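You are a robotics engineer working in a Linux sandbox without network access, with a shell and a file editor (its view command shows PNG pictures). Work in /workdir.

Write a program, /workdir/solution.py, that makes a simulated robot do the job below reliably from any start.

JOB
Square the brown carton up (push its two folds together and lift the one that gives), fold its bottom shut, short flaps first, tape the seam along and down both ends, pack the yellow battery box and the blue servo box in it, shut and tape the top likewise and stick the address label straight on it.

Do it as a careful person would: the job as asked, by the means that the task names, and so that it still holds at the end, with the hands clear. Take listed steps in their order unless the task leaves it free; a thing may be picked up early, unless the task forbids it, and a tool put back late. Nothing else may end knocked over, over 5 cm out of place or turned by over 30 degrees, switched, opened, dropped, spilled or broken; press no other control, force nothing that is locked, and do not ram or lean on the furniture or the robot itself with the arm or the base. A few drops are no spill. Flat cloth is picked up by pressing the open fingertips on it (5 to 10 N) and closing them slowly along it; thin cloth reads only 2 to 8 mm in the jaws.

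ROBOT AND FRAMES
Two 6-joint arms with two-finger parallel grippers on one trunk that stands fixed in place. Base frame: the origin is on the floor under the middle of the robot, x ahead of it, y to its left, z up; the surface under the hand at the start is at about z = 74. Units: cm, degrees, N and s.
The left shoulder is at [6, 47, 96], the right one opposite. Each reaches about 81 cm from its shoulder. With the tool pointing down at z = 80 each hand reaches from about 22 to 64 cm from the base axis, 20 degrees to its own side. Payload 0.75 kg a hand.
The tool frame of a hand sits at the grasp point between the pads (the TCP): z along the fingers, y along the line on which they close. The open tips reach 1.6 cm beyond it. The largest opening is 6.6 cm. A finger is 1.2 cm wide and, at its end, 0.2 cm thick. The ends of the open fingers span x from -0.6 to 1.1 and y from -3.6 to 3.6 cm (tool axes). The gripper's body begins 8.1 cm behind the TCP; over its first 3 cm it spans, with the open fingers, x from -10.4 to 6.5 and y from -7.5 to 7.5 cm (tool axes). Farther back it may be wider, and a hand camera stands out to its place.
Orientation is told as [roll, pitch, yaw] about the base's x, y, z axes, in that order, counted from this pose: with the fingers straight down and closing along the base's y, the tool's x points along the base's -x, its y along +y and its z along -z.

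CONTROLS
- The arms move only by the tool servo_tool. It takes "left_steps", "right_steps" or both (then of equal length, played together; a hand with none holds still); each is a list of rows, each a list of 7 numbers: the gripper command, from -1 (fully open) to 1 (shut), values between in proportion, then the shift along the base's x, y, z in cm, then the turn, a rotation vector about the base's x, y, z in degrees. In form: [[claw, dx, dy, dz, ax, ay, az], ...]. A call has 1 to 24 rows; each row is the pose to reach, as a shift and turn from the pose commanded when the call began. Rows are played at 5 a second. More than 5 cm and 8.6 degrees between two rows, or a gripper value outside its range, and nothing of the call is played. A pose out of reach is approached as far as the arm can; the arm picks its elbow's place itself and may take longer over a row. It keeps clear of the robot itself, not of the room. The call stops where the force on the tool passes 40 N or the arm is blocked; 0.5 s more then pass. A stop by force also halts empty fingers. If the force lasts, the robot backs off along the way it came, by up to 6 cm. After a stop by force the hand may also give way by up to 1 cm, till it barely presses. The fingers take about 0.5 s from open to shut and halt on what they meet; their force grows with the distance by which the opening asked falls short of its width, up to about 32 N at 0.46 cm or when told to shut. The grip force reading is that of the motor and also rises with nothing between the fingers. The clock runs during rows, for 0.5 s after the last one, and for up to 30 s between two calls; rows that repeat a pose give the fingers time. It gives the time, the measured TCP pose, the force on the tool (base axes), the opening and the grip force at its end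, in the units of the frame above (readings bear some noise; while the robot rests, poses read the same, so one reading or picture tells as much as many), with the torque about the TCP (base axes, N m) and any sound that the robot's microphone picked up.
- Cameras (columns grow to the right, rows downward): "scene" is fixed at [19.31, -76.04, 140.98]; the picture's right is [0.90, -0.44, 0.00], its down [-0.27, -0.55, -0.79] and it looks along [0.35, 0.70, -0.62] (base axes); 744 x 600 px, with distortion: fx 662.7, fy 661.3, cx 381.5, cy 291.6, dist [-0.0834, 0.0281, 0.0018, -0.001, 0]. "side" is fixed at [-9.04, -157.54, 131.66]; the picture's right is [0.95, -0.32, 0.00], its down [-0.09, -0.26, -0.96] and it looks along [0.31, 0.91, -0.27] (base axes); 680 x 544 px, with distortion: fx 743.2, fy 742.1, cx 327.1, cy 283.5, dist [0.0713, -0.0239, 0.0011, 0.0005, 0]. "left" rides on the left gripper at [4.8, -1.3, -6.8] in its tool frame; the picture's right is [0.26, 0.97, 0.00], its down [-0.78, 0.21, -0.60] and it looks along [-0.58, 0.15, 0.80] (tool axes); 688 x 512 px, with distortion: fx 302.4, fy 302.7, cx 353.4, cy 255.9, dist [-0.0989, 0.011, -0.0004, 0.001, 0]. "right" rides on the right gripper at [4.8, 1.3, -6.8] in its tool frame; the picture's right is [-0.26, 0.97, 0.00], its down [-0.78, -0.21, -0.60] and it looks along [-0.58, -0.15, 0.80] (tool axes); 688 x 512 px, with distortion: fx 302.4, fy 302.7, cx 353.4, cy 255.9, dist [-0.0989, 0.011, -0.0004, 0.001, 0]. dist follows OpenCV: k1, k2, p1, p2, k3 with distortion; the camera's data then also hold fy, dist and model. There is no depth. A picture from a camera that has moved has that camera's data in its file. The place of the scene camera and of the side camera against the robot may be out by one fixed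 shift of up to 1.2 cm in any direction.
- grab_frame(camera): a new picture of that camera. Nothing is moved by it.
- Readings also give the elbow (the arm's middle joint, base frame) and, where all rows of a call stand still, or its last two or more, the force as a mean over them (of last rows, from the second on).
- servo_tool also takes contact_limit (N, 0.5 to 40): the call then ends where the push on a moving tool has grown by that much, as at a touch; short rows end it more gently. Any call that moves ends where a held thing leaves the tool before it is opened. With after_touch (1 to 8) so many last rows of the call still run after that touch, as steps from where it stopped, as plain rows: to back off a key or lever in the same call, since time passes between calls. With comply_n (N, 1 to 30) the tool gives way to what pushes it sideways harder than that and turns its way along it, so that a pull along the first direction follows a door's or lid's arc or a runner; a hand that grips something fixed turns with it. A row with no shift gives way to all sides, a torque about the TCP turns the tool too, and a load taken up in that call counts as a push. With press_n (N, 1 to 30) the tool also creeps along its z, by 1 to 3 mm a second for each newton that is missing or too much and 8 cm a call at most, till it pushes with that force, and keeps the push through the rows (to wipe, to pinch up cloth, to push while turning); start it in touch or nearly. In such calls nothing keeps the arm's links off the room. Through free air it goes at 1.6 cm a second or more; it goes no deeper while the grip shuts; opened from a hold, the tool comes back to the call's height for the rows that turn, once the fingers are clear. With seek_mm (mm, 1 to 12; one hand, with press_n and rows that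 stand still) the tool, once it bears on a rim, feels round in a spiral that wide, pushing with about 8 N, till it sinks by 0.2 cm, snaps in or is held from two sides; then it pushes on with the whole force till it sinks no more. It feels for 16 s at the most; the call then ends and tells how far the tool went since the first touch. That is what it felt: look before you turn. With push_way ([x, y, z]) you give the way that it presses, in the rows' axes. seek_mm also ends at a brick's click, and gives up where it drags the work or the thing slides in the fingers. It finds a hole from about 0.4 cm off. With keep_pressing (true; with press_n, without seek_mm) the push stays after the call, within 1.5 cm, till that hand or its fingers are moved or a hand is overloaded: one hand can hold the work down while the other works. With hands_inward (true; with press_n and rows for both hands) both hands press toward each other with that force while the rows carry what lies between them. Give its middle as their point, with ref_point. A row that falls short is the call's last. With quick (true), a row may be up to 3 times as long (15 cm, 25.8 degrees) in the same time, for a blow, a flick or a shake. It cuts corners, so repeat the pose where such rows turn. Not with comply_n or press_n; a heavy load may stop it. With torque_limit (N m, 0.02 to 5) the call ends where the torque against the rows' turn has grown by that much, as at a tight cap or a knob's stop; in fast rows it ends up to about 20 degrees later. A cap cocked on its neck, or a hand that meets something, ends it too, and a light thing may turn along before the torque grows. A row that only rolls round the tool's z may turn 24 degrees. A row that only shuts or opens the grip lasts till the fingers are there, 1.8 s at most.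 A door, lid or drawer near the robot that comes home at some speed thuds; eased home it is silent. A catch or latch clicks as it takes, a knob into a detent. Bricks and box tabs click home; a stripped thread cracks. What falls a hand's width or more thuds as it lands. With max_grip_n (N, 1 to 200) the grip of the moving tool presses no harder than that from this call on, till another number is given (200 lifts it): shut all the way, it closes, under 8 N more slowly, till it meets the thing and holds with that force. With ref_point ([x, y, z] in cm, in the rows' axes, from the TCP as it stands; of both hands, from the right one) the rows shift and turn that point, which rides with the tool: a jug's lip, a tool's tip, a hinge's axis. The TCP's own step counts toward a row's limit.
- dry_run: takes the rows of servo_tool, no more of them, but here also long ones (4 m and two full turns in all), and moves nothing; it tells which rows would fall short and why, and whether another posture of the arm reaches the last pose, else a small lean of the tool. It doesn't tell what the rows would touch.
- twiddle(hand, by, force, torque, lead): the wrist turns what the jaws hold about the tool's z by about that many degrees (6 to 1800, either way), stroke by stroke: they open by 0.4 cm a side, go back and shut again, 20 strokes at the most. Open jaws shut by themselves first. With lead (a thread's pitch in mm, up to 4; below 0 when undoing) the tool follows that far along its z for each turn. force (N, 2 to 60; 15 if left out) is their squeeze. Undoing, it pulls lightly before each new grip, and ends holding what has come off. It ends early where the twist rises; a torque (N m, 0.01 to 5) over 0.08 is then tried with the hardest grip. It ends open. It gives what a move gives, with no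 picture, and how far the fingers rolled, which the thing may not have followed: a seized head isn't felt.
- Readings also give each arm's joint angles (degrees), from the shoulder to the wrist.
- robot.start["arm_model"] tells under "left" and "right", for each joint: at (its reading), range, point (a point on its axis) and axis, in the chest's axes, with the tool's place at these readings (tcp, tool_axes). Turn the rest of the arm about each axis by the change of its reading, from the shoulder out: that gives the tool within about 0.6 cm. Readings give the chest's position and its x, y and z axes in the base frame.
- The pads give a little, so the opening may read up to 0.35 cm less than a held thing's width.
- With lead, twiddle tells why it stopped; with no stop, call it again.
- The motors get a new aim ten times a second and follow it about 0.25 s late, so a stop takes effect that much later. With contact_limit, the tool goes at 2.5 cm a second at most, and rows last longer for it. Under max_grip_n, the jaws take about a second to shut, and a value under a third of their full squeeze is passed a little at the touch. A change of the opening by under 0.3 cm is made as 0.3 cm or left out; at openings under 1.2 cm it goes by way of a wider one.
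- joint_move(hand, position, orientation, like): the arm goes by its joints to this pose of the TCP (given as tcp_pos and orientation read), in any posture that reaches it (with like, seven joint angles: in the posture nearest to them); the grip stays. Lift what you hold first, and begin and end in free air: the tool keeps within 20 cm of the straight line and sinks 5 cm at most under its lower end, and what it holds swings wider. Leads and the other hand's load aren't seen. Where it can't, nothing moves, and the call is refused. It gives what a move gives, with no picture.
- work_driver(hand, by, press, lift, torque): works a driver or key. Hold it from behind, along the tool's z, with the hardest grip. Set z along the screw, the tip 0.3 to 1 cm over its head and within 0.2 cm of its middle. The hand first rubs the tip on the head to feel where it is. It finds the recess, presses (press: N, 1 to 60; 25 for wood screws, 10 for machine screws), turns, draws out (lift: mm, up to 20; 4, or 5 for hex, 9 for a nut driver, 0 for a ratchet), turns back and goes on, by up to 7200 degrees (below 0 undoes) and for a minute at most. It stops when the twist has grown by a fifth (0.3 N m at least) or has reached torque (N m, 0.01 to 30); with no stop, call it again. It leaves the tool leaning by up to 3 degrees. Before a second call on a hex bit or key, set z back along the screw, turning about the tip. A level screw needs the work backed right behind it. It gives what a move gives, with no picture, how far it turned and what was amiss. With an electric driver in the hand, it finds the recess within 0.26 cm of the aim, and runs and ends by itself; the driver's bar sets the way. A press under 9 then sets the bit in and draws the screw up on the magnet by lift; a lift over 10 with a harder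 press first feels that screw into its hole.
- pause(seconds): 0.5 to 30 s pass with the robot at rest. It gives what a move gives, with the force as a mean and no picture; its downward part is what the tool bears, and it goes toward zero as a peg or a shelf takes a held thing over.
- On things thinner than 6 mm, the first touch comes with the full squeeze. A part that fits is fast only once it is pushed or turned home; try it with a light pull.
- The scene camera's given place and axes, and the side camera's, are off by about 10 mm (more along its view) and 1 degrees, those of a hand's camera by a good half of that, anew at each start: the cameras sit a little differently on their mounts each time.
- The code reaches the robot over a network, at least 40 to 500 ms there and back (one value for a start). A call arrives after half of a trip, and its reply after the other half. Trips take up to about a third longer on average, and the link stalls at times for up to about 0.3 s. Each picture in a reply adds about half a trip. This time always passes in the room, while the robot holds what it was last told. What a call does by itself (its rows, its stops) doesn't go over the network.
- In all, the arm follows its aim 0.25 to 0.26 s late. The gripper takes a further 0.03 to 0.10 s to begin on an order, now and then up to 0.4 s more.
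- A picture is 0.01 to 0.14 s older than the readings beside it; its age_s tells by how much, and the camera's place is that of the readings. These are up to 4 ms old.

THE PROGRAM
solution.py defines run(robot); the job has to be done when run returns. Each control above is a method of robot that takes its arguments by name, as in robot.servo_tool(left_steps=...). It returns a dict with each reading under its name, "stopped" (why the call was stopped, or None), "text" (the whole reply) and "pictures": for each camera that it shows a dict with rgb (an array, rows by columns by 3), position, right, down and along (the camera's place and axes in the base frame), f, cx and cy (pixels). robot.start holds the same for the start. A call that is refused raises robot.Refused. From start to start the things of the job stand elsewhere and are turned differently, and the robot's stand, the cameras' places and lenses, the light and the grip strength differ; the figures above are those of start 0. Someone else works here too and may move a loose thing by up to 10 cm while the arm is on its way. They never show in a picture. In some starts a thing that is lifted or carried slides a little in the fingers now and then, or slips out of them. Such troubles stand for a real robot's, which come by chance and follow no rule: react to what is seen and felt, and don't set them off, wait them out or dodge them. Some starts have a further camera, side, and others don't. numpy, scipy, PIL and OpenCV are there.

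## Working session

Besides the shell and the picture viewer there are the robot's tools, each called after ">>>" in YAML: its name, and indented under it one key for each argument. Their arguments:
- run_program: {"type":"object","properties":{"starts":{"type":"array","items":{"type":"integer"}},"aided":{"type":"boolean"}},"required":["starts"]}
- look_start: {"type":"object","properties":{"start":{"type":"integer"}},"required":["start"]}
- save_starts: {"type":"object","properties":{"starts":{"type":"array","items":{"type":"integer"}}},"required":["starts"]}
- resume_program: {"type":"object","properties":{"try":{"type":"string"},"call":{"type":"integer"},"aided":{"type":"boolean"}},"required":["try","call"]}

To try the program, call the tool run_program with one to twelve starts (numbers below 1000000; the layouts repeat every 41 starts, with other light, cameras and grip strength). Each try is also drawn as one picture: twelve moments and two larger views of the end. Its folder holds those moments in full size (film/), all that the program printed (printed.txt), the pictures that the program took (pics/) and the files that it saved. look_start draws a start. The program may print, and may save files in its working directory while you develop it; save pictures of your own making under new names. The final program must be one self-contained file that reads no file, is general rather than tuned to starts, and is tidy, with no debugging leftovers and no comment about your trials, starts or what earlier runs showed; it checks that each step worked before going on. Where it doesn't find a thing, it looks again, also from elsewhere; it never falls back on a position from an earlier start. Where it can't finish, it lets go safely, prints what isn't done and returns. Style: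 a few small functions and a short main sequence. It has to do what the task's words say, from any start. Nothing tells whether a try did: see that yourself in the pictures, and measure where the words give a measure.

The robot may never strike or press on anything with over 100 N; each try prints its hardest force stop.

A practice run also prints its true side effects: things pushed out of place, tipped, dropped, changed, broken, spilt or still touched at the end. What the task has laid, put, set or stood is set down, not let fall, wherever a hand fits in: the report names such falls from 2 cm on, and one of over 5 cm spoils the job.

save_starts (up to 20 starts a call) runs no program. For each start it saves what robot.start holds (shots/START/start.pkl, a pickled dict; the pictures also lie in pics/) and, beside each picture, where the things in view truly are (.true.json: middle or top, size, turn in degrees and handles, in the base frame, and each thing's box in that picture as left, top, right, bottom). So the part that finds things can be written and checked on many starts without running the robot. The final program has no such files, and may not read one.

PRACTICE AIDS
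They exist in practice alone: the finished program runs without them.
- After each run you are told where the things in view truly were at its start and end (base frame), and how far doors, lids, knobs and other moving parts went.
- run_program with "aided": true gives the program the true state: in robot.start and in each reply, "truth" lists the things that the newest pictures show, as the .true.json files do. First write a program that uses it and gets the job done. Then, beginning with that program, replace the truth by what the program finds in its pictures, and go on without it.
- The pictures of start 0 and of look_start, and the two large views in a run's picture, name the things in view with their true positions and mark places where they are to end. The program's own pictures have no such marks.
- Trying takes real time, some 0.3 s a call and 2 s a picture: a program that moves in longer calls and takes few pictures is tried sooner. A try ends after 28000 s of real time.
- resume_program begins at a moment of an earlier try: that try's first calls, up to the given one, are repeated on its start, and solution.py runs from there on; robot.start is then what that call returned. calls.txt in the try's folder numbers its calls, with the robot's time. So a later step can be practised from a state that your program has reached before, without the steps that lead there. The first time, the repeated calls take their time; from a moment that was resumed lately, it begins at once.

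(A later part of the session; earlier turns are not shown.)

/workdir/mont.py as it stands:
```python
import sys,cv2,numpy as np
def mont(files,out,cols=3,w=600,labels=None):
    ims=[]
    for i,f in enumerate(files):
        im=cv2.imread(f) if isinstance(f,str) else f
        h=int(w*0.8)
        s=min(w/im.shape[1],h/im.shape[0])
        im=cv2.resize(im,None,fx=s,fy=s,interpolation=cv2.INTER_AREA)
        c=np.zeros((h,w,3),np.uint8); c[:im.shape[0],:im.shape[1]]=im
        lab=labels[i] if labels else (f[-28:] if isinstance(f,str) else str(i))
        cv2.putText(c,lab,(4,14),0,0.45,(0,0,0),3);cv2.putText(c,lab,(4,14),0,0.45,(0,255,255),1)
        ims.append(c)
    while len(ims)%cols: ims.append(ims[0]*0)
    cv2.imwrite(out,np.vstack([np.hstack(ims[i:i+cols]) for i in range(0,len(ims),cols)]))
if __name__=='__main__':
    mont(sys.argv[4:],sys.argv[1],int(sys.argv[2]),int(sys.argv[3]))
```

```bash
cd /workdir && python3 mont.py v/a.png 2 700 runs/125_start231/930_fail_scene.png runs/125_start231/931_fail_side.png runs/125_start231/933_fail_right.png runs/125_start231/988_fail_scene.png; cat runs/125_start231/printed.txt | head; grep -n "^92[5-9] \|^930 " runs/125_start231/calls.txt | cut -c1-300; head -3 runs/125_start231/calls.txt | cut -c1-300
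```

```text
925:925 1960.6 s grab_frame
926:926 1966.2 s servo_tool
927:927 1971.8 s servo_tool
928:928 1976.7 s servo_tool
929:929 1979.0 s servo_tool
930:930 1980.5 s servo_tool
1 0.9 s servo_tool
2 1.8 s servo_tool
3 7.3 s servo_tool
```

View /workdir/v/a.png

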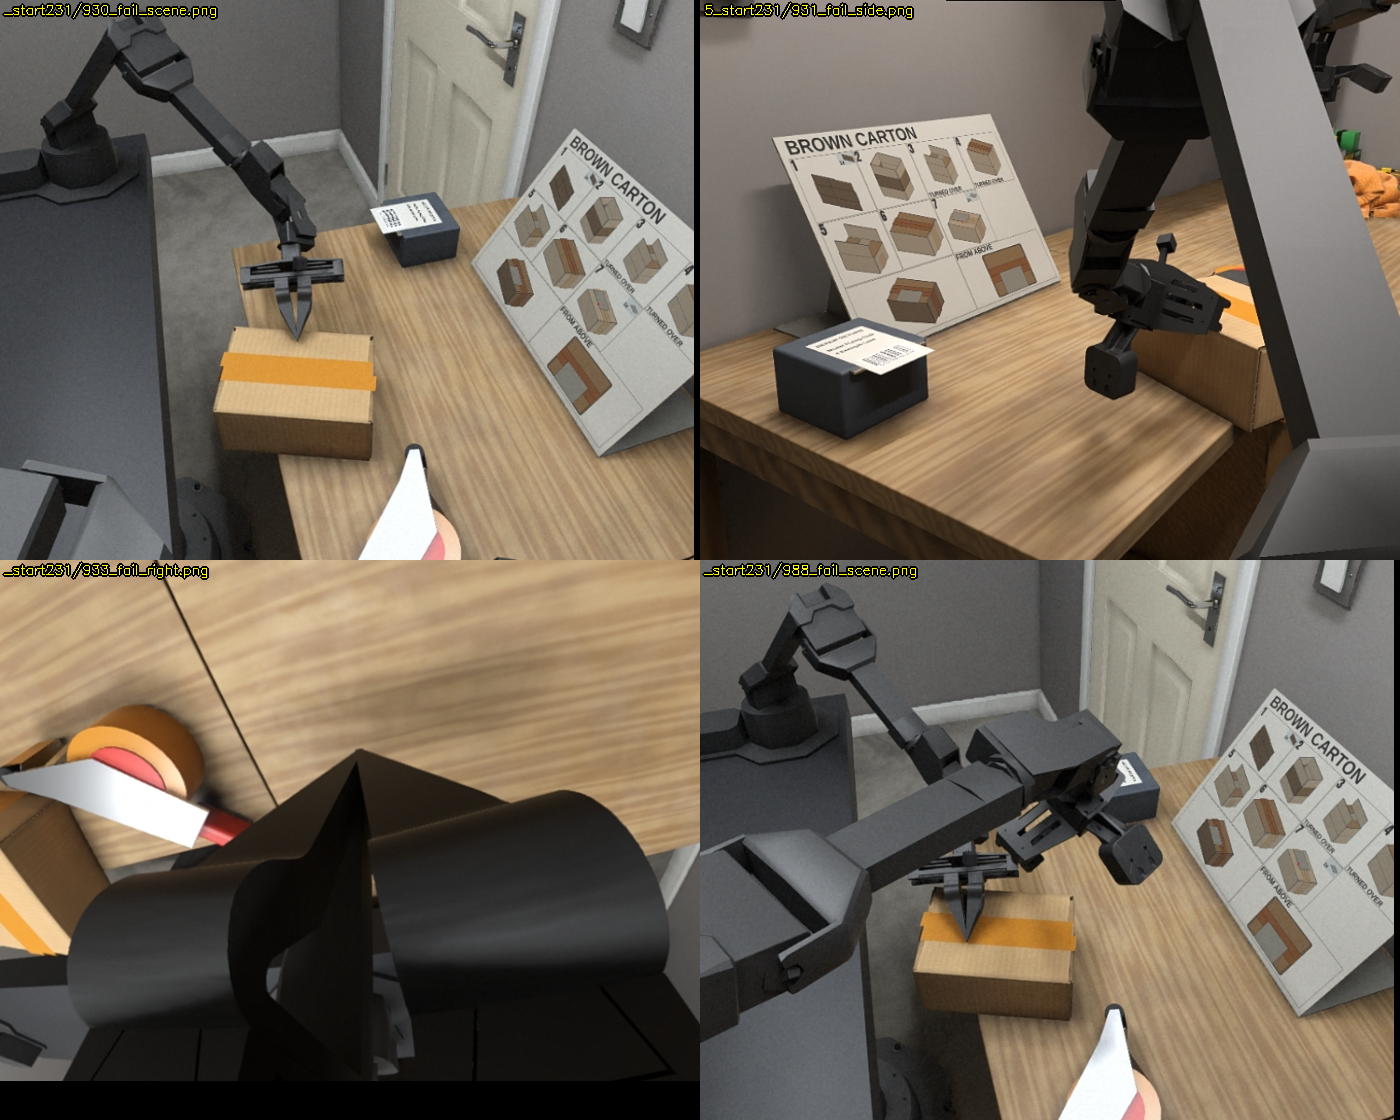

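```bash
cd /workdir && sed -n 206,232p runs/125_start236/log.txt | cut -c1-200; sed -n 725,734p runs/125_start236/calls.txt; ls runs/125_start236/*.png; grep -n "   slip" runs/12[45]_start*/log.txt | cut -c1-90 | awk '{print $1,$3,$4,$5,$6,$7,$8}' | sed 's/runs.//; s/.log.txt//' | paste - - - - | head -30
```

```text
   fits [ 48.14 -42.8   23.62] 1.83 [1.83 0.39 1.83 0.39]
   seen yellow [ 48.14 -42.8   23.62] err [-0.19 -0.11] 0.0 z 75.7
   fits [ 48.23 -42.72  23.55] 1.72 [1.72 1.72]
   slip [-0.16  0.04  0.13  0.05] 1.62
   slip [0.03 0.1  0.03 0.2 ] 1.43
[705] down R(0.0 3.0 2.3) lag(-0.0 0.2 -0.1) F(-1 2 1) C(31.1 -16.5 78.7) 125 t90
      box (0.8 0.1 2.3) -36 0 age 0
   fits [ 36.8  -12.07  34.76] 1.86 [1.86 0.36 1.86 0.39]
   packed at [ -0.06   0.06 -74.  ] [ 36.8  -12.07  34.76]
CKPT s8 call 711 time 1446.4
== 9 packing the blue box (t=1446)
   standing [ 36.71 -12.22 -55.27  92.82  -1.32   2.31   1.53  -1.03] 0.9
[719] seen C(31.1 -16.6 78.7) 125 t90
   fits [ 34.85 -42.77  84.85] 1.64 [1.64 1.64]
   seen blue [ 34.85 -42.77  84.85] err [-0.17 -0.07] -0.7 z 75.4
   fits [ 34.9  -42.71  85.22] 1.60 [1.6 1.6]
    ![732] stopped in row 7 (right hand): the held thing left the tool; the commanded pose is now the heard: thud, thud stopped in row 7 (right hand): the held thing left the tool; the commanded pose 
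a move was cut short (stopped in row 7 (right hand): the held thing left the tool; the commanded pose is now the measured one)
FAILED at ['1845 pack_blue', '1830 pack_box', '1799 lower_box', '315 check']
[733]  C(31.1 -16.6 78.7) 125 t90
   standing [ 36.68 -12.27 -55.26  93.27  -1.33   2.22   2.11   0.63] 0.9
[747] seen R(-7.5 -10.3 24.0) lag(-0.0 0.1 0.1) F(1 0 1) C(31.1 -16.6 78.7) 125 t90
   fits []
   fits []
   fits []
   fits []
   fits []
725 1480.4 s servo_tool
726 1481.6 s servo_tool
727 1481.7 s grab_frame
728 1482.9 s servo_tool
729 1484.7 s servo_tool
730 1487.5 s servo_tool
731 1489.5 s servo_tool
732 1492.0 s servo_tool
733 1495.8 s servo_tool
734 1495.8 s grab_frame
runs/125_start236/122_fail_scene.png
runs/125_start236/123_fail_side.png
runs/125_start236/124_fail_left.png
runs/125_start236/125_fail_right.png
runs/125_start236/584_leg1.png
runs/125_start236/588_leg-1.png
runs/125_start236/615_rolled_side.png
runs/125_start236/672_fail_scene.png
runs/125_start236/673_fail_side.png
runs/125_start236/674_fail_left.png
runs/125_start236/675_fail_right.png
runs/125_start236/733_fail_scene.png
runs/125_start236/734_fail_side.png
runs/125_start236/735_fail_left.png
runs/125_start236/736_fail_right.png
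runs/125_start236/781_fail_scene.png
runs/125_start236/782_fail_side.png
runs/125_start236/783_fail_left.png
runs/125_start236/784_fail_right.png
runs/125_start236/833_fail_scene.png
runs/125_start236/834_fail_side.png
runs/125_start236/835_fail_left.png
runs/125_start236/836_fail_right.png
runs/125_start236/film.png
124_start208:189: [ 0.06 0.01 0.15 -0.55] 1.47	124_start208:190: [ 0.1 0.08 0.11 -0.63] 1.35	124_start208:202: [-0.09 -0.03 0.24 -0.65] 1.41 	124_start208:203: [-0.09 -0.04 0.12 -0.62] 1.52 
124_start209:208: [-0.39 0.01 0.11 -0.18] 1.36 	124_start209:209: [-0.34 0.05 0.08 -0.5 ] 1.6	124_start209:221: [-0.12 -0.1 0.32 -1.1 ] 1.35	124_start209:222: [-0.1 -0.06 0.24 -0.8 ] 1.4
124_start212:190: [-0.13 0.08 0.06 -0.03] 1.57 	124_start212:191: [-0.03 0.05 0.08 -0.33] 1.66 	124_start212:203: [ 0.04 -0.01 0.21 -0.75] 1.58	124_start212:204: [-0.01 0.05 0.13 -0.59] 1.47 
124_start216:294: [ 0.01 0.14 -0.11 1.31] 1.49	124_start216:295: [ 0.11 0.13 -0.12 1.06] 1.51	124_start216:307: [-0.01 0.06 -0.11 -0.72] 1.47 	124_start216:308: [ 0.04 0.15 -0.14 -0.56] 1.39
124_start220:208: [0.03 0.09 0.1 0.15] 1.51 	124_start220:209: [-0.04 0.05 0.08 -0.34] 1.52 	124_start220:221: [ 0.1 -0.01 0.09 -1.02] 1.42	124_start220:222: [ 0.18 0.04 0.01 -0.75] 1.4
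124_start222:198: [-0.06 0. 0.1 0.15] 1.41 	124_start222:199: [-0.13 0. 0.12 -0.27] 1.51 	124_start222:211: [-0.26 -0.07 0.34 0.15] 1.38 	124_start222:212: [-0.2 -0.04 0.23 -0.12] 1.35 
124_start223:223: [-0.21 -0.06 0.03 -0.44] 1.58 	124_start223:224: [-0.35 -0.08 -0.34 6.38] 0.94 	124_start223:236: [-0.05 -0.12 0.2 -0.62] 1.34 	124_start223:237: [-0.07 -0.11 0.13 -1.3 ] 1.3
124_start224:191: [ 0.06 -0.09 -0.16 0.45] 1.65	124_start224:192: [ 0.06 -0.09 -0.24 0.29] 1.72	124_start224:204: [ 0.2 -0.08 0.37 -0.7 ]	124_start224:205: [ 0.3 -0.07 0.2 -0.83] 1.43
124_start232:183: [-0.1 -0.06 0.08 -1.57] 1.62 	124_start232:184: [-0.13 -0. 0.07 -1.86] 1.65 	124_start232:196: [-0.01 -0.06 0.03 -0.96] 1.59 	124_start232:197: [ 0.1 0.04 -0.04 -0.73] 1.49
124_start233:234: [ 0.03 0.12 -0.33 1.13] 1.48	124_start233:235: [-0.16 0.12 -0.27 0.33] 1.6 	124_start233:256: [-0.19 -0.01 -0.01 -1.05] 1.49 	124_start233:257: [-0.12 0.1 -0.1 -0.55] 1.42 
125_start225:186: [-0.07 0.02 -0.06 0.33] 1.4 	125_start225:187: [-0. 0.05 -0.03 -0.09] 1.39 	125_start225:199: [ 0.07 0.02 0.02 -0.87] 1.53	125_start225:200: [ 0.03 0.04 -0.03 -0.37] 1.46
125_start231:198: [-0.21 0.07 -0.13 0.34] 1.6 	125_start231:199: [-0.3 0.07 -0.15 0.01] 1.56 	125_start231:211: [-0.07 0.02 0.37 -0.92] 1.39 	125_start231:212: [ 0.03 0.09 0.25 -0.9 ]
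125_start234:190: [ 0.1 -0.03 0. 0.82] 1.6	125_start234:191: [ 0.15 -0.02 -0.04 0.64] 1.74	125_start234:203: [ 0.04 -0.08 0.06 -0.4 ]	125_start234:204: [ 0.11 -0. -0.03 -1.98] 1.43
125_start236:209: [-0.16 0.04 0.13 0.05] 1.62 	125_start236:210: [0.03 0.1 0.03 0.2 ] 1.43	125_start237:186: [ 0.09 0.03 -0.03 -2.34] 1.5	125_start237:187: [ 0.07 0.05 -0.01 -2.74] 1.43
125_start237:199: [ 0. 0.02 0. -1.46] 1.59	125_start237:200: [-0.03 0. -0.06 -1.3 ] 1.47	125_start238:229: [-0.05 0. -0.15 0.48] 1.49 	125_start238:230: [-0.07 0.02 -0.15 0.17] 1.48 
125_start238:242: [-0.1 0. 0.09 -0.87] 1.56 	125_start238:243: [-0.11 0.01 0.05 -0.57] 1.49 	125_start240:192: [-0.34 -0.05 0.04 0.37] 1.55 	125_start240:193: [-0.31 -0. 0.06 0.06] 1.54 
125_start240:215: [-0.16 -0.05 0.19 -0.76] 1.4 	125_start240:216: [-0.11 0.04 0.08 -0.27] 1.37 	125_start241:207: [-0.16 0.02 -0.01 0.31] 1.56 	125_start241:208: [ 0.13 0.03 -0.09 -4.19] 1.58
125_start241:220: [ 0.13 -0.03 0.13 -1.12] 1.56	125_start241:221: [ 0.15 0.05 0.11 -0.74] 1.47	125_start242:193: [0.12 0.05 0.08 0.1 ] 1.45	125_start242:194: [ 0.12 0.07 0.07 -0.38] 1.54
125_start242:206: [ 0.06 0.01 0.17 -1.04] 1.54	125_start242:207: [ 0.12 -0.01 0.12 -0.91] 1.47		
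```

```bash
cd /workdir && cat src/f_square.py; grep -n "FAILED" -B1 runs/125_start2*/log.txt | grep -v "^--" | cut -c1-170 | grep -v "start231\|held thing" | head -40
```

```text
# ---------------------------------------------------------------- squaring the carton up

MOUTH = HEIGHT / 2 + FLAP       # from the carton's middle to the ends of its long flaps


def feeder_corners(bot, pose):
    """Where the corners of the label and its feeder are, seen from a pose."""
    return Frame(pose).local(placed(FEEDER[:2], bot.places['label'][None]).reshape(-1, 3))[:, :2]


def feeder_gap(bot, poses):
    """How far the label and its feeder keep from the far side and the left end of the flat carton at each pose."""
    return np.array([(feeder_corners(bot, pose) * [-1, 1] - (LENGTH / 2, MOUTH)).max(1).min() for pose in poses])


def opening_place(bot):
    """Where both hands work well on the flat carton."""
    for shift in np.arange(0, 1.01, 0.05):
        pose = np.array([38.5, -8, -60]) + shift * np.array([-3.6, -9, 3 + 16 * shift])
        if feeder_gap(bot, [pose])[0] > 2.7:
            break
    return pose


def see_lying(bot):
    """Looks at the lying carton and notes its corner angle. Gives its frame and the angle of its nearest flap."""
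    guess, corner = Frame(bot.places['carton']), bot.corner
    make_way(bot, bot.R)
    views = look(bot, bot.R, guess.at(7 * cos(corner), 0, 7 * sin(corner)), 30 + 4 * sin(corner),
                 0.2 * guess.v - (0.6 + corner / 130) * guess.u - UP, 0.6 * guess.v - UP)
    shapes = sorted(((2, 0), (2, -25), (10, -25), (30, -25), (55, -25), (82, -25)), key=lambda s: abs(s[0] - corner))
    for reach, likely in ((2, shapes[:2]), (5, shapes)):
        fits = [fit(views, lying_carton, (*guess.pose, a, flap), (reach, reach, 2 * reach, 2 + a / 12, 2 - flap / 3),
                    1500 * reach) for a, flap in likely]
        print('   fits', *[f'{x} {s:.2f}' for x, s in fits])  #DEV
        x, score = max(fits, key=lambda f: f[1])
        tr(bot, 'seen')  #DEV
        if score > 0.7 - reach / 50:
            bot.places['carton'], bot.corner = x[:3], x[3]
            return Frame(x[:3]), x[4]
    carton, bot.corner = locate(bot, 'carton'), 2
    return carton, 0


def drag_carton(bot, carton, goal):
    """Two fingertips draw the flat carton over the table and turn it, keeping it off the feeder."""
    arm, t = bot.R, np.linspace(0, 1, 37)[:, None]
    stir = 360 * t * np.ceil(abs(goal[2] - carton.pose[2]) / 27)        # it follows a turn only while it slides
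    circles = 2 * (cos(stir) - 1) * heading(35) + 2 * sin(stir) * heading(125)
    paths = [carton.pose + t * (goal - carton.pose) + circles - k * sin(180 * t) * [0.5, 1, 0] for k in range(7)]
    path = max(paths, key=lambda poses: min(feeder_gap(bot, poses[6:]).min(), 1.5))
    stops = [(Frame(pose).at(12, 0, 0.2), turn(UP, pose[2] + 90) @ DOWN) for pose in path]
    p, R = stops[0]
    make_way(bot, arm)
    bot.travel({arm: (p + 12 * UP, R, OPEN)})
    bot.reach({arm: [(p + 2.5 * UP,)]})
    bot.check(bot.move(arm, p, step=0.7))
    peek(bot, 'pressed')  #DEV
    bot.check(bot.go({arm: stops}, step=1, sweep=3))
    peek(bot, 'dragged')  #DEV
    bot.check(bot.move(arm, arm.aim + 4 * UP, step=1, free=True))
    bot.places['carton'] = goal


def blade(way, dip):
    """Tool axes with the fingers pointing that way and dipped below the level, one finger under the other."""
    return tool(cos(dip) * way - sin(dip) * UP, -UP)


def hold_flat(bot, carton):
    """The left fingertips press the lying carton on the table, as near to its middle as they reach."""
    arm = bot.L
    u = next((u for u in (2, 1, 0, -1) if arm.slack(carton.at(u, -2, 1.3), arm.aim_R) > 9), -2)
    bot.reach({arm: [(point(arm.aim, TABLE + 9),), (carton.at(u, -2, 6), None, SHUT), (carton.at(u, -2, 4.4),)]})
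    bot.check(bot.move(arm, carton.at(u, -2, 0.8), step=0.6))
    bot.bear(arm, 17 - u)


def lift_flap(bot, carton):
    """A right fingertip gets under the upper layer's near flap and bends it up."""
    arm, R = bot.R, blade(carton.v, 40)
    middle = R @ [0, -2, 0]         # from the lower fingertip to between the fingers
    middle = middle + bot.feel(arm, carton.at(12.5, -MOUTH - 0.75, 0.1) + middle)

    def at_edge(angle, lead):
        edge = carton.at(12.5, -HEIGHT / 2 - FLAP * cos(angle), 0.75 + FLAP * sin(angle))
        return edge + R @ [0, -lead, 0.75] + middle,

    bot.check(bot.go({arm: [(carton.at(12.5, -MOUTH - 0.45, 0.5) + middle,), at_edge(0, 0.25)]}, step=0.3))
    peek(bot, 'at edge')  #DEV
    for angles in ([5, 10, 15], [20, 25, 30], [35, 40, 45], [50, 55]):  #DEV
        bot.check(bot.go({arm: [at_edge(a, 1.1) for a in angles]}, step=0.5))
        peek(bot, f'flap {angles[-1]}')  #DEV
    bot.check(bot.go({arm: [at_edge(a, 0) for a in (45, 30, 15)] + [(carton.at(13, -13.7, 2.5) + middle,)]}, step=1))
    peek(bot, 'flap off')  #DEV


def lift_fold(bot, carton):
    """A left fingertip gets under the left fold, swings it up and lets it down again."""
    arm, R = bot.L, bot.L.aim_R

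    def under(angle, radius):
        return carton.at(LENGTH / 2 - radius * cos(angle), -3, radius * sin(angle)) + middle,

    middle = R @ [0, -OPEN / 2 - 0.3, 0]
    bot.check(bot.move(arm, under(0, 21.8)[0] + 4 * UP, R, OPEN, free=True))
    middle = middle + bot.feel(arm, *under(0, 21.8))
    bot.reach({arm: [under(0.7, 21.4)]}, step=0.3)
    peek(bot, 'ready')  #DEV
    bot.check(bot.go({arm: [under(0.8, 19.6), under(3, 18.9)]}, step=0.4))
    peek(bot, 'under')  #DEV
    bot.check(bot.go({arm: [under(a, 18.9) for a in range(5, 36, 5)]}, step=0.8))
    peek(bot, 'lifted')  #DEV
    bot.check(bot.go({arm: [under(a, 19) for a in range(30, 0, -5)] + [under(3, 23)]}, step=1.2))
    peek(bot, 'lowered')  #DEV


def prise_open(bot, carton):
    """Lifts the left fold while the lower layer is pinned down, so that the walls keep a little apart."""
    L, R = bot.arms
    bot.travel({R: (carton.at(12.5, -12, 8), blade(carton.v, 40) @ FLIP, 4)}, like=np.array([30, 0, 160, 0, -40, 90]))
    bot.travel({L: (carton.at(-2, -2, 13), blade(heading(-89), 47), SHUT)})
    hold_flat(bot, carton)
    carton = confirm(bot, R, flat_carton, carton)
    lift_flap(bot, carton)
    pin = carton.at(18.5, -9.3, 0.4)
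    bot.reach({R: [(pin - 3.7 * carton.v + 1.1 * UP, None, SHUT)]}, step=0.8)
    bot.check(bot.move(R, pin + 0.9 * UP, step=0.6))
    peek(bot, 'in')  #DEV
    bot.check(bot.move(L, L.aim + 5 * UP, free=True))
    bot.sink(R, pin, 1, 0.25)       # lightly, or the fingertip digs in
    peek(bot, 'pinned')  #DEV
    if R.p[2] > pin[2] + 0.6:
        raise Trouble('the upper flap has not come up')
    lift_fold(bot, carton)
    bot.check(bot.go({R: [(pin + 1.1 * UP,), (pin - 4.4 * carton.v + 2.4 * UP,)]}, step=0.6, free=True))
    peek(bot, 'out')  #DEV
    rise(bot, L, R)
    bot.corner = 9


def right_fold(carton, angle, u, up):
    """A point near the outer edge of the right fold when the carton's corners have this angle."""
    return carton.at(LENGTH / 2 + WIDTH * cos(angle) + u, -0.5, CARD + WIDTH * sin(angle) + up)


def meet_folds(bot, carton, p, R):
    """The left fingertips come to the left fold, and the right hand to this pose. Gives the left hand's way out."""
    left = slant(heading(-87), 42)
    stop = carton.at(-LENGTH / 2 - 0.3, -0.5, extent(left, SHUT, -UP) + 0.2)
    bot.travel({bot.L: (stop - 3 * carton.u + 13 * UP, left, SHUT), bot.R: (point(p, max(p[2] + 6, 86)), R, OPEN)})
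    bot.reach({bot.L: [(stop - 2 * carton.u + UP,), (stop - 1.2 * carton.u,)], bot.R: [(p + 2 * UP,), (p,)]}, step=1.2)
    bot.check(bot.move(bot.L, stop, step=0.4))
    return {bot.L: [(stop - 2 * carton.u + 3 * Y + 2.5 * UP,), (stop - 5 * carton.u + 9 * Y + 15 * UP,)]}


def push_folds(bot, carton, corner):
    """Pushes the folds together and lifts the right one, which gives: on past square, as the walls spring back."""
    def behind(angle, push, press):
        lean = np.interp(angle, (15, 60, 95, 125), (12, 0, -25, -41))
        R, depth = turn(carton.v, lean) @ upright, min(0.9, angle / 10)
        edge = right_fold(carton, angle, CARD + depth * sin(18 - lean) - push, -depth * cos(18 - lean) - press)
        return edge - R @ FINGER[int(R[:, 0] @ carton.u < 0)], R

    def pushing(angles):
        return {bot.R: [behind(a, np.interp(a, (10, 40, 80, 95), (1.6, 1.1, 0.9, 0.5)), np.interp(a, (10, 30), (0, 0.6)))
                        for a in angles if a > corner]}

    upright = bot.R.easier(carton.at(15, 0, 8), tool(-UP, carton.v))
    away, lags = meet_folds(bot, carton, *behind(corner, -1.5, 0)), []
    for push in np.arange(0.6, 3.1, 0.2):       # till the carton lies against the left hand
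        bot.check(bot.move(bot.R, *behind(corner, push, 0), step=0.4))
        lags.append((bot.R.p - bot.R.aim) @ carton.u)
        if lags[-1] > min(lags) + 0.3:
            break
    else:
        raise Trouble('the hands do not get hold of the folds')
    print('   closing', np.array(lags), 'extra', push - 1.5)  #DEV
    carton = Frame(carton.pose - max(push - 1.5, 0) * carton.u)
    peek(bot, 'closed in')  #DEV
    for angles in ([15, 20, 30], [40, 50, 60], [70, 80], [90, 97]):  #DEV
        bot.check(bot.go(pushing(angles), step=0.7))
        peek(bot, f'at {angles[-1]}')  #DEV
    bot.check(bot.go(away))
    peek(bot, 'L away')  #DEV
    for angles in ([105, 115], [125], [130], [135]):  #DEV
        bot.check(bot.go(pushing(angles), step=0.7))
        peek(bot, f'at {angles[-1]}')  #DEV
    bot.check(bot.go({bot.R: [behind(a, 0, np.interp(a, (80, 130), (-2.5, 0))) for a in range(130, 79, -10)]}, step=1))
    peek(bot, 'back')  #DEV
    rise(bot, *bot.arms, height=96)
    bot.corner = 85


def square_up(bot):
    """Gives what see_lying gives, once the carton is square."""
    for _ in range(9):
        (carton, flap), goal = see_lying(bot), opening_place(bot)
        off = np.max(np.abs(carton.pose - goal - 0.5 * X) / (1.5, 1.7, 4.5))
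        if bot.corner > 66:
            return carton, flap
        if bot.corner > 15 or (bot.corner > 5 and off < 2.5):
            push_folds(bot, carton, bot.corner)
        elif off < 1 and feeder_gap(bot, [carton.pose])[0] > 1.5:
            prise_open(bot, carton)
        else:
            drag_carton(bot, carton, goal)
        ck(bot, 'mid')  #DEV
    raise Trouble('the carton does not open')
runs/125_start236/log.txt-30-the blue box is not in the fingers
runs/125_start236/log.txt:31:FAILED at ['1055 park_boxes', '1043 park_box', '1003 pick_box']
runs/125_start236/log.txt:202:FAILED at ['1841 pack_yellow', '1827 pack_box', '1005 pick_box', '315 check']
runs/125_start236/log.txt:224:FAILED at ['1845 pack_blue', '1830 pack_box', '1799 lower_box', '315 check']
runs/125_start236/log.txt-237-the blue thing is not to be seen
runs/125_start236/log.txt:238:FAILED at ['1845 pack_blue', '1827 pack_box', '991 pick_box', '859 locate']
runs/125_start236/log.txt-251-the blue thing is not to be seen
runs/125_start236/log.txt:252:FAILED at ['1845 pack_blue', '1827 pack_box', '991 pick_box', '859 locate']
runs/125_start238/log.txt-25-the blue box is not in the fingers
runs/125_start238/log.txt:26:FAILED at ['1055 park_boxes', '1043 park_box', '1003 pick_box']
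runs/125_start240/log.txt:208:FAILED at ['1845 pack_blue', '1827 pack_box', '1005 pick_box', '315 check']
runs/125_start241/log.txt-194-the yellow box does not lie ready
runs/125_start241/log.txt:195:FAILED at ['1841 pack_yellow', '1827 pack_box', '992 pick_box', '1776 plan_packing']
runs/125_start242/log.txt:248:FAILED at ['315 check']
```

```bash
cd /workdir && python3 mont.py v/a.png 2 600 runs/125_start236/733_fail_scene.png runs/125_start236/734_fail_side.png; grep -n "^edge" runs/125_start2*/log.txt | sed 's/runs.//; s/.log.txt//' | paste - - - - -; awk '/== 3/,/== 4/' runs/125_start238/log.txt | cut -c1-200
```

```text
125_start225:10:edge 25.599999999999966	125_start231:10:edge 31.599999999999945	125_start234:10:edge 25.999999999999964	125_start236:10:edge 25.599999999999966	125_start237:10:edge 24.79999999999997
125_start238:10:edge 25.999999999999964	125_start240:10:edge 25.999999999999964	125_start241:10:edge 25.599999999999966	125_start242:10:edge 25.199999999999967	
== 3 squaring the carton up (t=359)
   fits [ 43.03 -13.69 -86.65   2.61   2.19] 0.87 [ 43.05 -13.69 -86.75   2.4    1.7 ] 0.87
[159] seen R(7.6 -9.5 18.3) lag(0.0 -0.1 0.0) F(4 -5 -2) lw=2 C(43.1 -13.6 74.2) -86 t0
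[163] pressed R(12.0 0.1 1.1) lag(-0.0 -0.1 -0.9) F(4 -6 22) lw=2 C(43.2 -13.5 74.2) -86 t0
[166] dragged R(5.2 2.0 1.2) lag(-0.4 -0.8 -1.0) F(11 -5 14) lw=2 C(39.8 -7.9 74.2) -63 t0
CKPT s2 call 168 time 394.5
   fits [ 39.39  -7.65 -63.36   3.27   3.09] 0.87 [ 39.39  -7.63 -63.41   3.24   2.9 ] 0.87
[176] seen R(7.3 -9.4 18.7) lag(-0.1 -0.1 -0.2) F(-1 9 0) lw=2 C(39.4 -7.6 74.2) -63 t0
   hop [ 49.15   8.92 141.68  19.18 -11.62  60.71] [ 48.9   8.9 141.4  17.2 -11.   62.6] time_s: 417.0 left_tcp_pos: [27.07, 41.91, 106.38] left_orientation: [-2.0, 0.1,
   confirm [ 0.27 -0.5   0.07] 0.81
   landed right -0.1 aim -0.38 lag 0.63 F 6 24.4
[200] at edge L(2.9 -2.0 1.1) lag(-0.9 -0.0 -2.1) F(-7 0 14) R(13.0 -9.7 1.9) lag(0.1 0.2 0.0) F(2 -11 7) lw=2 C(39.8 -8.5 74.2) -63 t0
[202] flap 15 L(3.0 -1.8 1.1) lag(-1.0 -0.2 -2.1) F(-5 -1 12) R(13.2 -9.1 3.7) lag(-0.1 0.4 0.6) F(-1 -0 -13) bbf=-15 lw=2 C(40.0 -8.4 74.2) -62 t0
[204] flap 30 L(3.0 -1.8 1.1) lag(-1.0 -0.2 -2.1) F(-4 1 12) R(13.2 -8.6 5.1) lag(-0.1 0.5 0.9) F(1 -6 -12) bbf=-27 lw=2 C(40.0 -8.4 74.2) -62 t0
[206] flap 45 L(3.0 -1.7 1.1) lag(-1.0 -0.3 -2.1) F(-3 1 12) R(13.3 -7.5 6.5) lag(-0.2 0.6 0.9) F(1 -3 -12) bbf=-41 lw=2 C(40.1 -8.4 74.2) -61 t0
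[208] flap 55 L(3.0 -1.6 1.1) lag(-1.0 -0.4 -2.1) F(-2 1 12) R(13.3 -6.6 7.4) lag(-0.2 0.6 0.9) F(0 -4 -10) bbf=-50 lw=2 C(40.1 -8.4 74.2) -61 t0
[210] flap off L(3.0 -1.6 1.1) lag(-1.0 -0.4 -2.1) F(-4 0 14) R(13.3 -12.2 3.9) lag(0.3 -0.1 -0.0) F(-2 4 -7) bbf=-23 lw=2 C(40.1 -8.4 74.2) -61 t0
[214] in L(3.1 -1.6 1.1) lag(-1.1 -0.4 -2.1) F(-3 1 12) R(19.2 -9.5 1.2) lag(-0.1 0.2 0.1) F(-0 -5 4) bbf=-23 lw=2 C(40.1 -8.4 74.2) -61 t0
   landed right 0.01 aim -0.27 lag 0.25 F 4 5.5
[224] pinned L(1.8 -2.3 4.0) lag(0.2 0.3 -0.1) F(6 1 -4) R(19.2 -9.2 0.4) lag(-0.1 -0.1 -0.3) F(1 -3 6) bbf=-23 lw=2 C(39.5 -7.7 74.4) -61 t1
   landed left -0.12 aim -0.82 lag 0.75 F 0 14.2
[238] ready L(-8.3 -4.1 2.7) lag(-0.1 -0.0 -0.1) F(-6 1 4) R(19.2 -9.0 0.4) lag(-0.1 -0.3 -0.2) F(0 -0 4) bbf=-23 lw=2 C(39.5 -7.7 74.5) -61 t2
[240] under L(-6.0 -4.4 3.4) lag(0.0 0.2 -0.1) F(-7 -1 2) R(19.2 -9.0 0.3) lag(-0.1 -0.3 -0.2) F(0 0 4) bbf=-23 lw=4 C(40.1 -8.8 74.9) -60 t4
[242] lifted L(-2.8 -4.1 12.6) lag(0.2 0.0 0.5) F(-7 -0 -2) R(19.3 -8.9 0.4) lag(-0.2 -0.4 -0.3) F(0 -1 6) bbf=-23 lw=31 C(41.1 -10.4 79.7) -60 t32
[244] lowered L(-10.2 -4.1 3.3) lag(0.2 0.0 0.2) F(7 2 -6) R(19.2 -8.9 0.4) lag(-0.2 -0.4 -0.2) F(0 1 3) bbf=-23 lw=3 C(40.5 -9.1 74.6) -61 t2
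[246] out L(-10.3 -4.1 3.4) lag(0.2 -0.1 0.2) F(4 2 -6) R(19.1 -13.7 2.7) lag(0.0 0.1 0.1) F(1 5 -10) bbf=-23 lw=4 C(40.5 -9.1 74.2) -61 t0
   hop [ 31.68   3.57 135.58  -5.74  12.88  90.37] [ 31.7   5.4 136.4  -6.3  12.5  91. ] time_s: 505.1 left_tcp_pos: [31.1, 0.66, 96.84] left_orientation: [-43.9, 2.8, 3
CKPT s2 call 251 time 510.0
   fits [ 40.7   -9.   -61.3    4.1   -8.62] 0.86 [ 40.7   -9.01 -61.33   4.15  -9.29] 0.85
[260] seen R(8.2 -10.4 19.2) lag(-0.1 0.0 0.0) F(-1 8 -1) bbf=-23 lw=4 C(40.5 -9.1 74.2) -61 t0
[266] pressed R(12.0 0.2 1.1) lag(-0.0 -0.2 -0.9) F(1 -7 18) bbf=-23 lw=2 C(40.6 -9.0 74.2) -61 t0
[269] dragged R(11.0 -0.4 1.2) lag(-0.9 -0.7 -1.0) F(7 -6 13) bbf=-23 lw=2 C(38.6 -9.0 74.2) -52 t0
CKPT s2 call 271 time 556.3
   fits [ 38.1   -8.69 -52.13   4.84  11.71] 0.80 [ 38.11  -8.7  -51.92   4.29 -20.16] 0.87
[279] seen R(7.4 -9.4 19.0) lag(-0.1 -0.2 -0.2) F(-2 8 0) bbf=-23 lw=4 C(38.1 -8.7 74.2) -52 t0
[283] pressed R(11.9 0.2 1.1) lag(0.1 -0.2 -0.9) F(1 -4 17) bbf=-23 lw=2 C(38.1 -8.6 74.2) -52 t0
[286] dragged R(12.0 -0.5 1.2) lag(-0.4 -0.4 -1.0) F(4 -10 11) bbf=-23 lw=2 C(39.1 -8.1 74.2) -58 t0
CKPT s2 call 288 time 592.4
   fits [ 38.9   -7.95 -58.34   4.35  -0.8 ] 0.86 [ 38.89  -7.97 -58.42   4.57 -19.63] 0.93
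[296] seen R(7.3 -9.6 19.0) lag(-0.0 0.0 -0.2) F(-2 9 0) bbf=-23 lw=4 C(38.8 -8.0 74.2) -58 t0
   hop [ 43.68   8.69 141.99   6.34 -10.55  65.57] [ 43.8   8.8 141.7   7.9 -10.2  63.8] time_s: 614.6 left_tcp_pos: [26.9, 41.76, 105.74] left_orientation: [-1.7, 0.1, 
   confirm [ 0.34 -0.2  -0.04] 0.87
   landed right -0.07 aim -0.38 lag 0.54 F 4 22.6
[322] at edge L(3.1 -2.1 1.1) lag(-1.1 0.1 -2.2) F(-3 0 14) R(12.7 -9.4 2.1) lag(0.2 0.1 -0.2) F(0 -5 4) bbf=-21 lw=2 C(39.4 -8.8 74.2) -58 t0
[324] flap 15 L(3.1 -2.1 1.1) lag(-1.1 0.1 -2.2) F(-2 1 14) R(12.8 -8.7 4.2) lag(0.0 0.2 0.2) F(-0 -1 -8) bbf=-22 lw=2 C(39.4 -8.8 74.2) -58 t0
[326] flap 30 L(3.2 -2.1 1.1) lag(-1.2 0.1 -2.2) F(-2 0 12) R(12.9 -8.3 5.7) lag(-0.0 0.4 0.4) F(-0 -5 -7) bbf=-34 lw=2 C(39.4 -8.8 74.2) -58 t0
[328] flap 45 L(3.2 -2.1 1.1) lag(-1.2 0.1 -2.2) F(-2 -0 13) R(12.9 -7.4 6.8) lag(-0.1 0.7 0.8) F(-1 -4 -12) bbf=-46 lw=2 C(39.5 -8.8 74.2) -58 t0
[330] flap 55 L(3.2 -2.0 1.1) lag(-1.2 -0.0 -2.2) F(-1 0 12) R(13.0 -6.7 7.3) lag(-0.2 0.8 1.0) F(2 -5 -12) bbf=-53 lw=2 C(39.6 -8.8 74.2) -57 t0
[332] flap off L(3.2 -2.0 1.1) lag(-1.2 -0.0 -2.2) F(-2 2 13) R(13.3 -12.3 4.0) lag(0.0 0.0 -0.0) F(-1 5 -7) bbf=-25 lw=2 C(39.6 -8.8 74.2) -57 t0
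[336] in L(3.2 -2.0 1.1) lag(-1.2 -0.0 -2.2) F(-2 0 12) R(18.9 -9.2 1.1) lag(-0.1 0.1 0.2) F(-1 -6 5) bbf=-25 lw=2 C(39.6 -8.8 74.2) -57 t0
   landed right -0.12 aim -0.49 lag 0.25 F 4 13.8
[348] pinned L(1.8 -2.2 3.7) lag(0.2 0.2 0.2) F(7 1 -4) R(18.8 -8.8 0.3) lag(0.0 -0.3 -0.4) F(-0 -8 14) bbf=-25 lw=4 C(39.0 -8.2 74.8) -57 t4
   landed left -0.15 aim -0.82 lag 0.56 F 3 17.6
[362] ready L(-8.7 -4.2 2.7) lag(-0.1 0.0 -0.1) F(-6 0 4) R(18.8 -8.6 0.3) lag(0.0 -0.6 -0.4) F(0 -5 11) bbf=-25 lw=3 C(39.1 -8.1 74.6) -56 t3
[364] under L(-6.7 -4.2 2.9) lag(0.4 0.1 0.4) F(-16 0 3) R(19.0 -8.5 0.3) lag(-0.2 -0.6 -0.4) F(2 -3 10) bbf=-25 lw=4 C(39.2 -8.3 74.9) -56 t4
[366] lifted L(-3.0 -4.1 12.9) lag(0.1 -0.0 0.2) F(-11 1 1) R(19.0 -8.5 0.3) lag(-0.2 -0.7 -0.4) F(1 -3 8) bbf=-25 lw=35 rbf=1 C(40.3 -10.0 80.0) -56 t35
[368] lowered L(-10.4 -4.0 3.4) lag(0.0 -0.1 0.1) F(7 0 -6) R(19.0 -8.4 0.3) lag(-0.2 -0.7 -0.4) F(3 -3 11) bbf=-25 lw=8 C(39.6 -8.6 75.6) -57 t8
[370] out L(-10.4 -4.0 3.4) lag(0.1 -0.2 0.1) F(6 1 -4) R(18.9 -13.6 2.5) lag(-0.1 0.1 0.3) F(-1 5 -8) bbf=-25 lw=8 C(39.6 -8.6 74.2) -58 t0
   hop [ 27.04   5.08 133.2   -8.95  13.83  84.85] [ 26.9   7.1 134.1  -9.7  13.2  85.3] time_s: 705.0 left_tcp_pos: [29.89, 0.0, 96.57] left_orientation: [-43.7, 3.1, 3
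CKPT s2 call 375 time 709.9
   fits [ 39.75  -8.42 -57.92   8.09 -18.06] 0.85 [ 39.76  -8.4  -57.89   7.94  -7.13] 0.83
[385] seen R(8.1 -10.4 19.3) lag(0.0 -0.0 -0.1) F(1 7 -1) bbf=-25 lw=8 C(39.6 -8.6 74.2) -58 t0
   closing [0.05 0.08 0.05 0.05 0.09 0.28 0.48] extra 0.30000000000000027
[399] closed in L(-10.3 -0.5 0.9) lag(-0.0 0.0 0.1) F(-6 0 4) R(24.0 -0.3 1.2) lag(-0.5 -0.2 0.0) F(7 11 -3) bbf=-25 lw=8 C(39.0 -8.0 74.2) -57 t0
[401] at 30 L(-10.3 -0.5 0.9) lag(0.0 0.0 0.1) F(-7 0 5) R(22.9 -0.5 5.8) lag(-0.8 -0.0 -0.0) F(6 10 -3) bbf=-25 lw=26 C(39.0 -8.1 74.3) -57 t1
[403] at 60 L(-10.3 -0.6 0.9) lag(0.0 0.1 0.1) F(-9 1 8) R(18.3 -0.4 11.4) lag(-0.9 -0.1 -0.4) F(6 1 -0) bbf=-25 lw=58 C(39.1 -8.2 74.2) -57 t0
[405] at 80 L(-10.3 -0.6 0.8) lag(0.0 0.1 0.2) F(-8 0 5) R(14.1 -0.3 13.7) lag(-0.9 -0.2 -0.6) F(6 -11 6) bbf=-25 lw=78 C(39.4 -8.4 74.2) -57 t0
[407] at 97 L(-10.4 -0.6 0.8) lag(0.1 0.1 0.3) F(-5 -0 2) R(9.8 -0.2 14.1) lag(-0.4 -0.3 -0.7) F(4 -9 5) bbf=-25 lw=97 C(39.6 -8.6 74.2) -57 t0
[409] L away L(-23.1 4.2 16.1) lag(0.2 0.1 -0.1) F(6 2 -3) R(9.7 -0.2 14.0) lag(-0.3 -0.3 -0.5) F(3 -7 4) bbf=-25 lw=97 C(39.5 -8.4 74.2) -57 t0
[411] at 115 L(-23.3 4.2 16.1) lag(0.4 0.1 -0.1) F(5 1 -4) R(5.4 -0.3 12.8) lag(-0.1 -0.2 -0.3) F(6 -11 2) bbf=-25 lw=116 C(39.4 -8.3 74.2) -57 t0
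[413] at 125 L(-23.3 4.2 16.1) lag(0.4 0.1 -0.1) F(5 1 -3) R(3.1 -0.3 11.7) lag(-0.0 -0.2 -0.2) F(6 -13 4) bbf=-25 lw=126 C(39.4 -8.3 74.2) -57 t0
[415] at 130 L(-23.3 4.2 16.1) lag(0.4 0.1 -0.1) F(5 1 -3) R(2.2 -0.3 10.9) lag(-0.0 -0.2 -0.2) F(7 -12 2) bbf=-25 lw=132 C(39.4 -8.3 74.2) -57 t0
[417] at 135 L(-23.3 4.2 16.1) lag(0.4 0.1 -0.1) F(4 1 -4) R(1.4 -0.2 10.3) lag(-0.2 -0.3 -0.4) F(9 -14 7) bbf=-25 lw=135 C(39.5 -8.1 74.2) -57 t0
[419] back L(-23.3 4.2 16.2) lag(0.4 0.1 -0.2) F(4 0 -3) R(14.0 -0.3 16.1) lag(0.1 -0.2 0.0) F(-3 13 0) bbf=-25 lw=82 C(39.0 -7.5 74.2) -57 t0
CKPT s2 call 422 time 785.3
   fits [ 38.99  -7.62 -56.72  82.19 -25.12] 0.81 [ 39.01  -7.62 -56.75  82.24 -24.93] 0.81
[433] seen bbf=-25 lw=82 C(39.0 -7.5 74.2) -57 t0
CKPT s3 call 434 time 815.9
== 4 standing it up (t=816)
```

```bash
cd /workdir && sed -n 24,40p runs/125_start236/log.txt | cut -c1-200; echo; sed -n 19,34p runs/125_start238/log.txt | cut -c1-200; python3 mont.py v/b.png 2 600 runs/125_start236/122_fail_scene.png runs/125_start236/125_fail_right.png runs/125_start238/*_fail_scene.png runs/125_start238/*_fail_right.png
```

```text
   fits [35.63  8.76  2.93] 1.25 [1.25 1.25]
   landed right 0.06 aim -0.16 lag 0.5 F 1 3.1
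   fits [ 35.61  17.89 155.19] 1.62 [1.62 1.62]
   seen blue [ 35.61  17.89 155.19] err [ 0.05 -0.01] -0.4 z 75.4
   grasp [(np.float64(5.1), 'left', (0, 0.0), 0), (np.float64(5.8), 'left', (0, 0.0), 0)]
   fits [ 35.64  17.89 335.09] 1.54 [1.54 1.54]
the blue box is not in the fingers
FAILED at ['1055 park_boxes', '1043 park_box', '1003 pick_box']
[122]  L(-20.9 -14.2 1.0) lag(0.3 0.1 0.2) F(1 1 2) lw=2 C(49.6 -2.9 74.2) -90 t0
   fits [ 45.34  18.34 157.35] 1.43 [1.43 1.43]
MOVED? blue [ 35.61  17.89 155.19] [ 45.34  18.34 157.35]
   seen blue [ 45.34  18.34 157.35] err [0.08 0.01] -0.2 z 75.4
   grasp [(np.float64(5.1), 'left', (0, 0.0), 0), (np.float64(5.8), 'left', (0, 0.0), 0)]
   fits [ 45.38  18.33 337.23] 1.58 [1.58 1.58]
   landed left -0.08 aim -0.16 lag 0.52 F 2 5.7
   fits [32.15  0.05 31.12] 1.62 [1.62 1.62]
   seen blue [32.15  0.05 31.12] err [-0.08  0.02] -0.5 z 75.4

CKPT s1 call 82 time 229.7
== 2 moving the boxes aside (t=230)
   fits [30.98  0.41 82.26] 1.61 [1.61 1.61]
   seen blue [30.98  0.41 82.26] err [0.11 0.18] 0.1 z 75.4
   grasp [(np.float64(0.1), 'right', (0, 0.0), 0), (np.float64(0.8), 'right', (0, 0.0), 0)]
   fits [30.89  0.4  82.39] 1.50 [1.49 1.5 ]
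the blue box is not in the fingers
FAILED at ['1055 park_boxes', '1043 park_box', '1003 pick_box']
[92]  R(-14.7 -11.1 0.7) lag(-0.1 0.1 0.5) F(1 -0 2) lw=2 C(43.1 -13.6 74.2) -86 t0
   fits [37.67  6.04 81.19] 1.33 [1.33 1.33]
MOVED? blue [30.98  0.41 82.26] [37.67  6.04 81.19]
   seen blue [37.67  6.04 81.19] err [0.11 0.19] 0.0 z 75.4
   grasp [(np.float64(1.4), 'right', (-15, 0.0), 0), (np.float64(2.0), 'right', (15, 0.0), 0)]
   fits [37.61  5.92 80.74] 1.48 [1.48 1.48]
   landed right 0.14 aim -0.16 lag 0.5 F 3 17.5
   fits [47.24  8.44 85.78] 1.75 [1.75 0.43 1.75 0.43]
```

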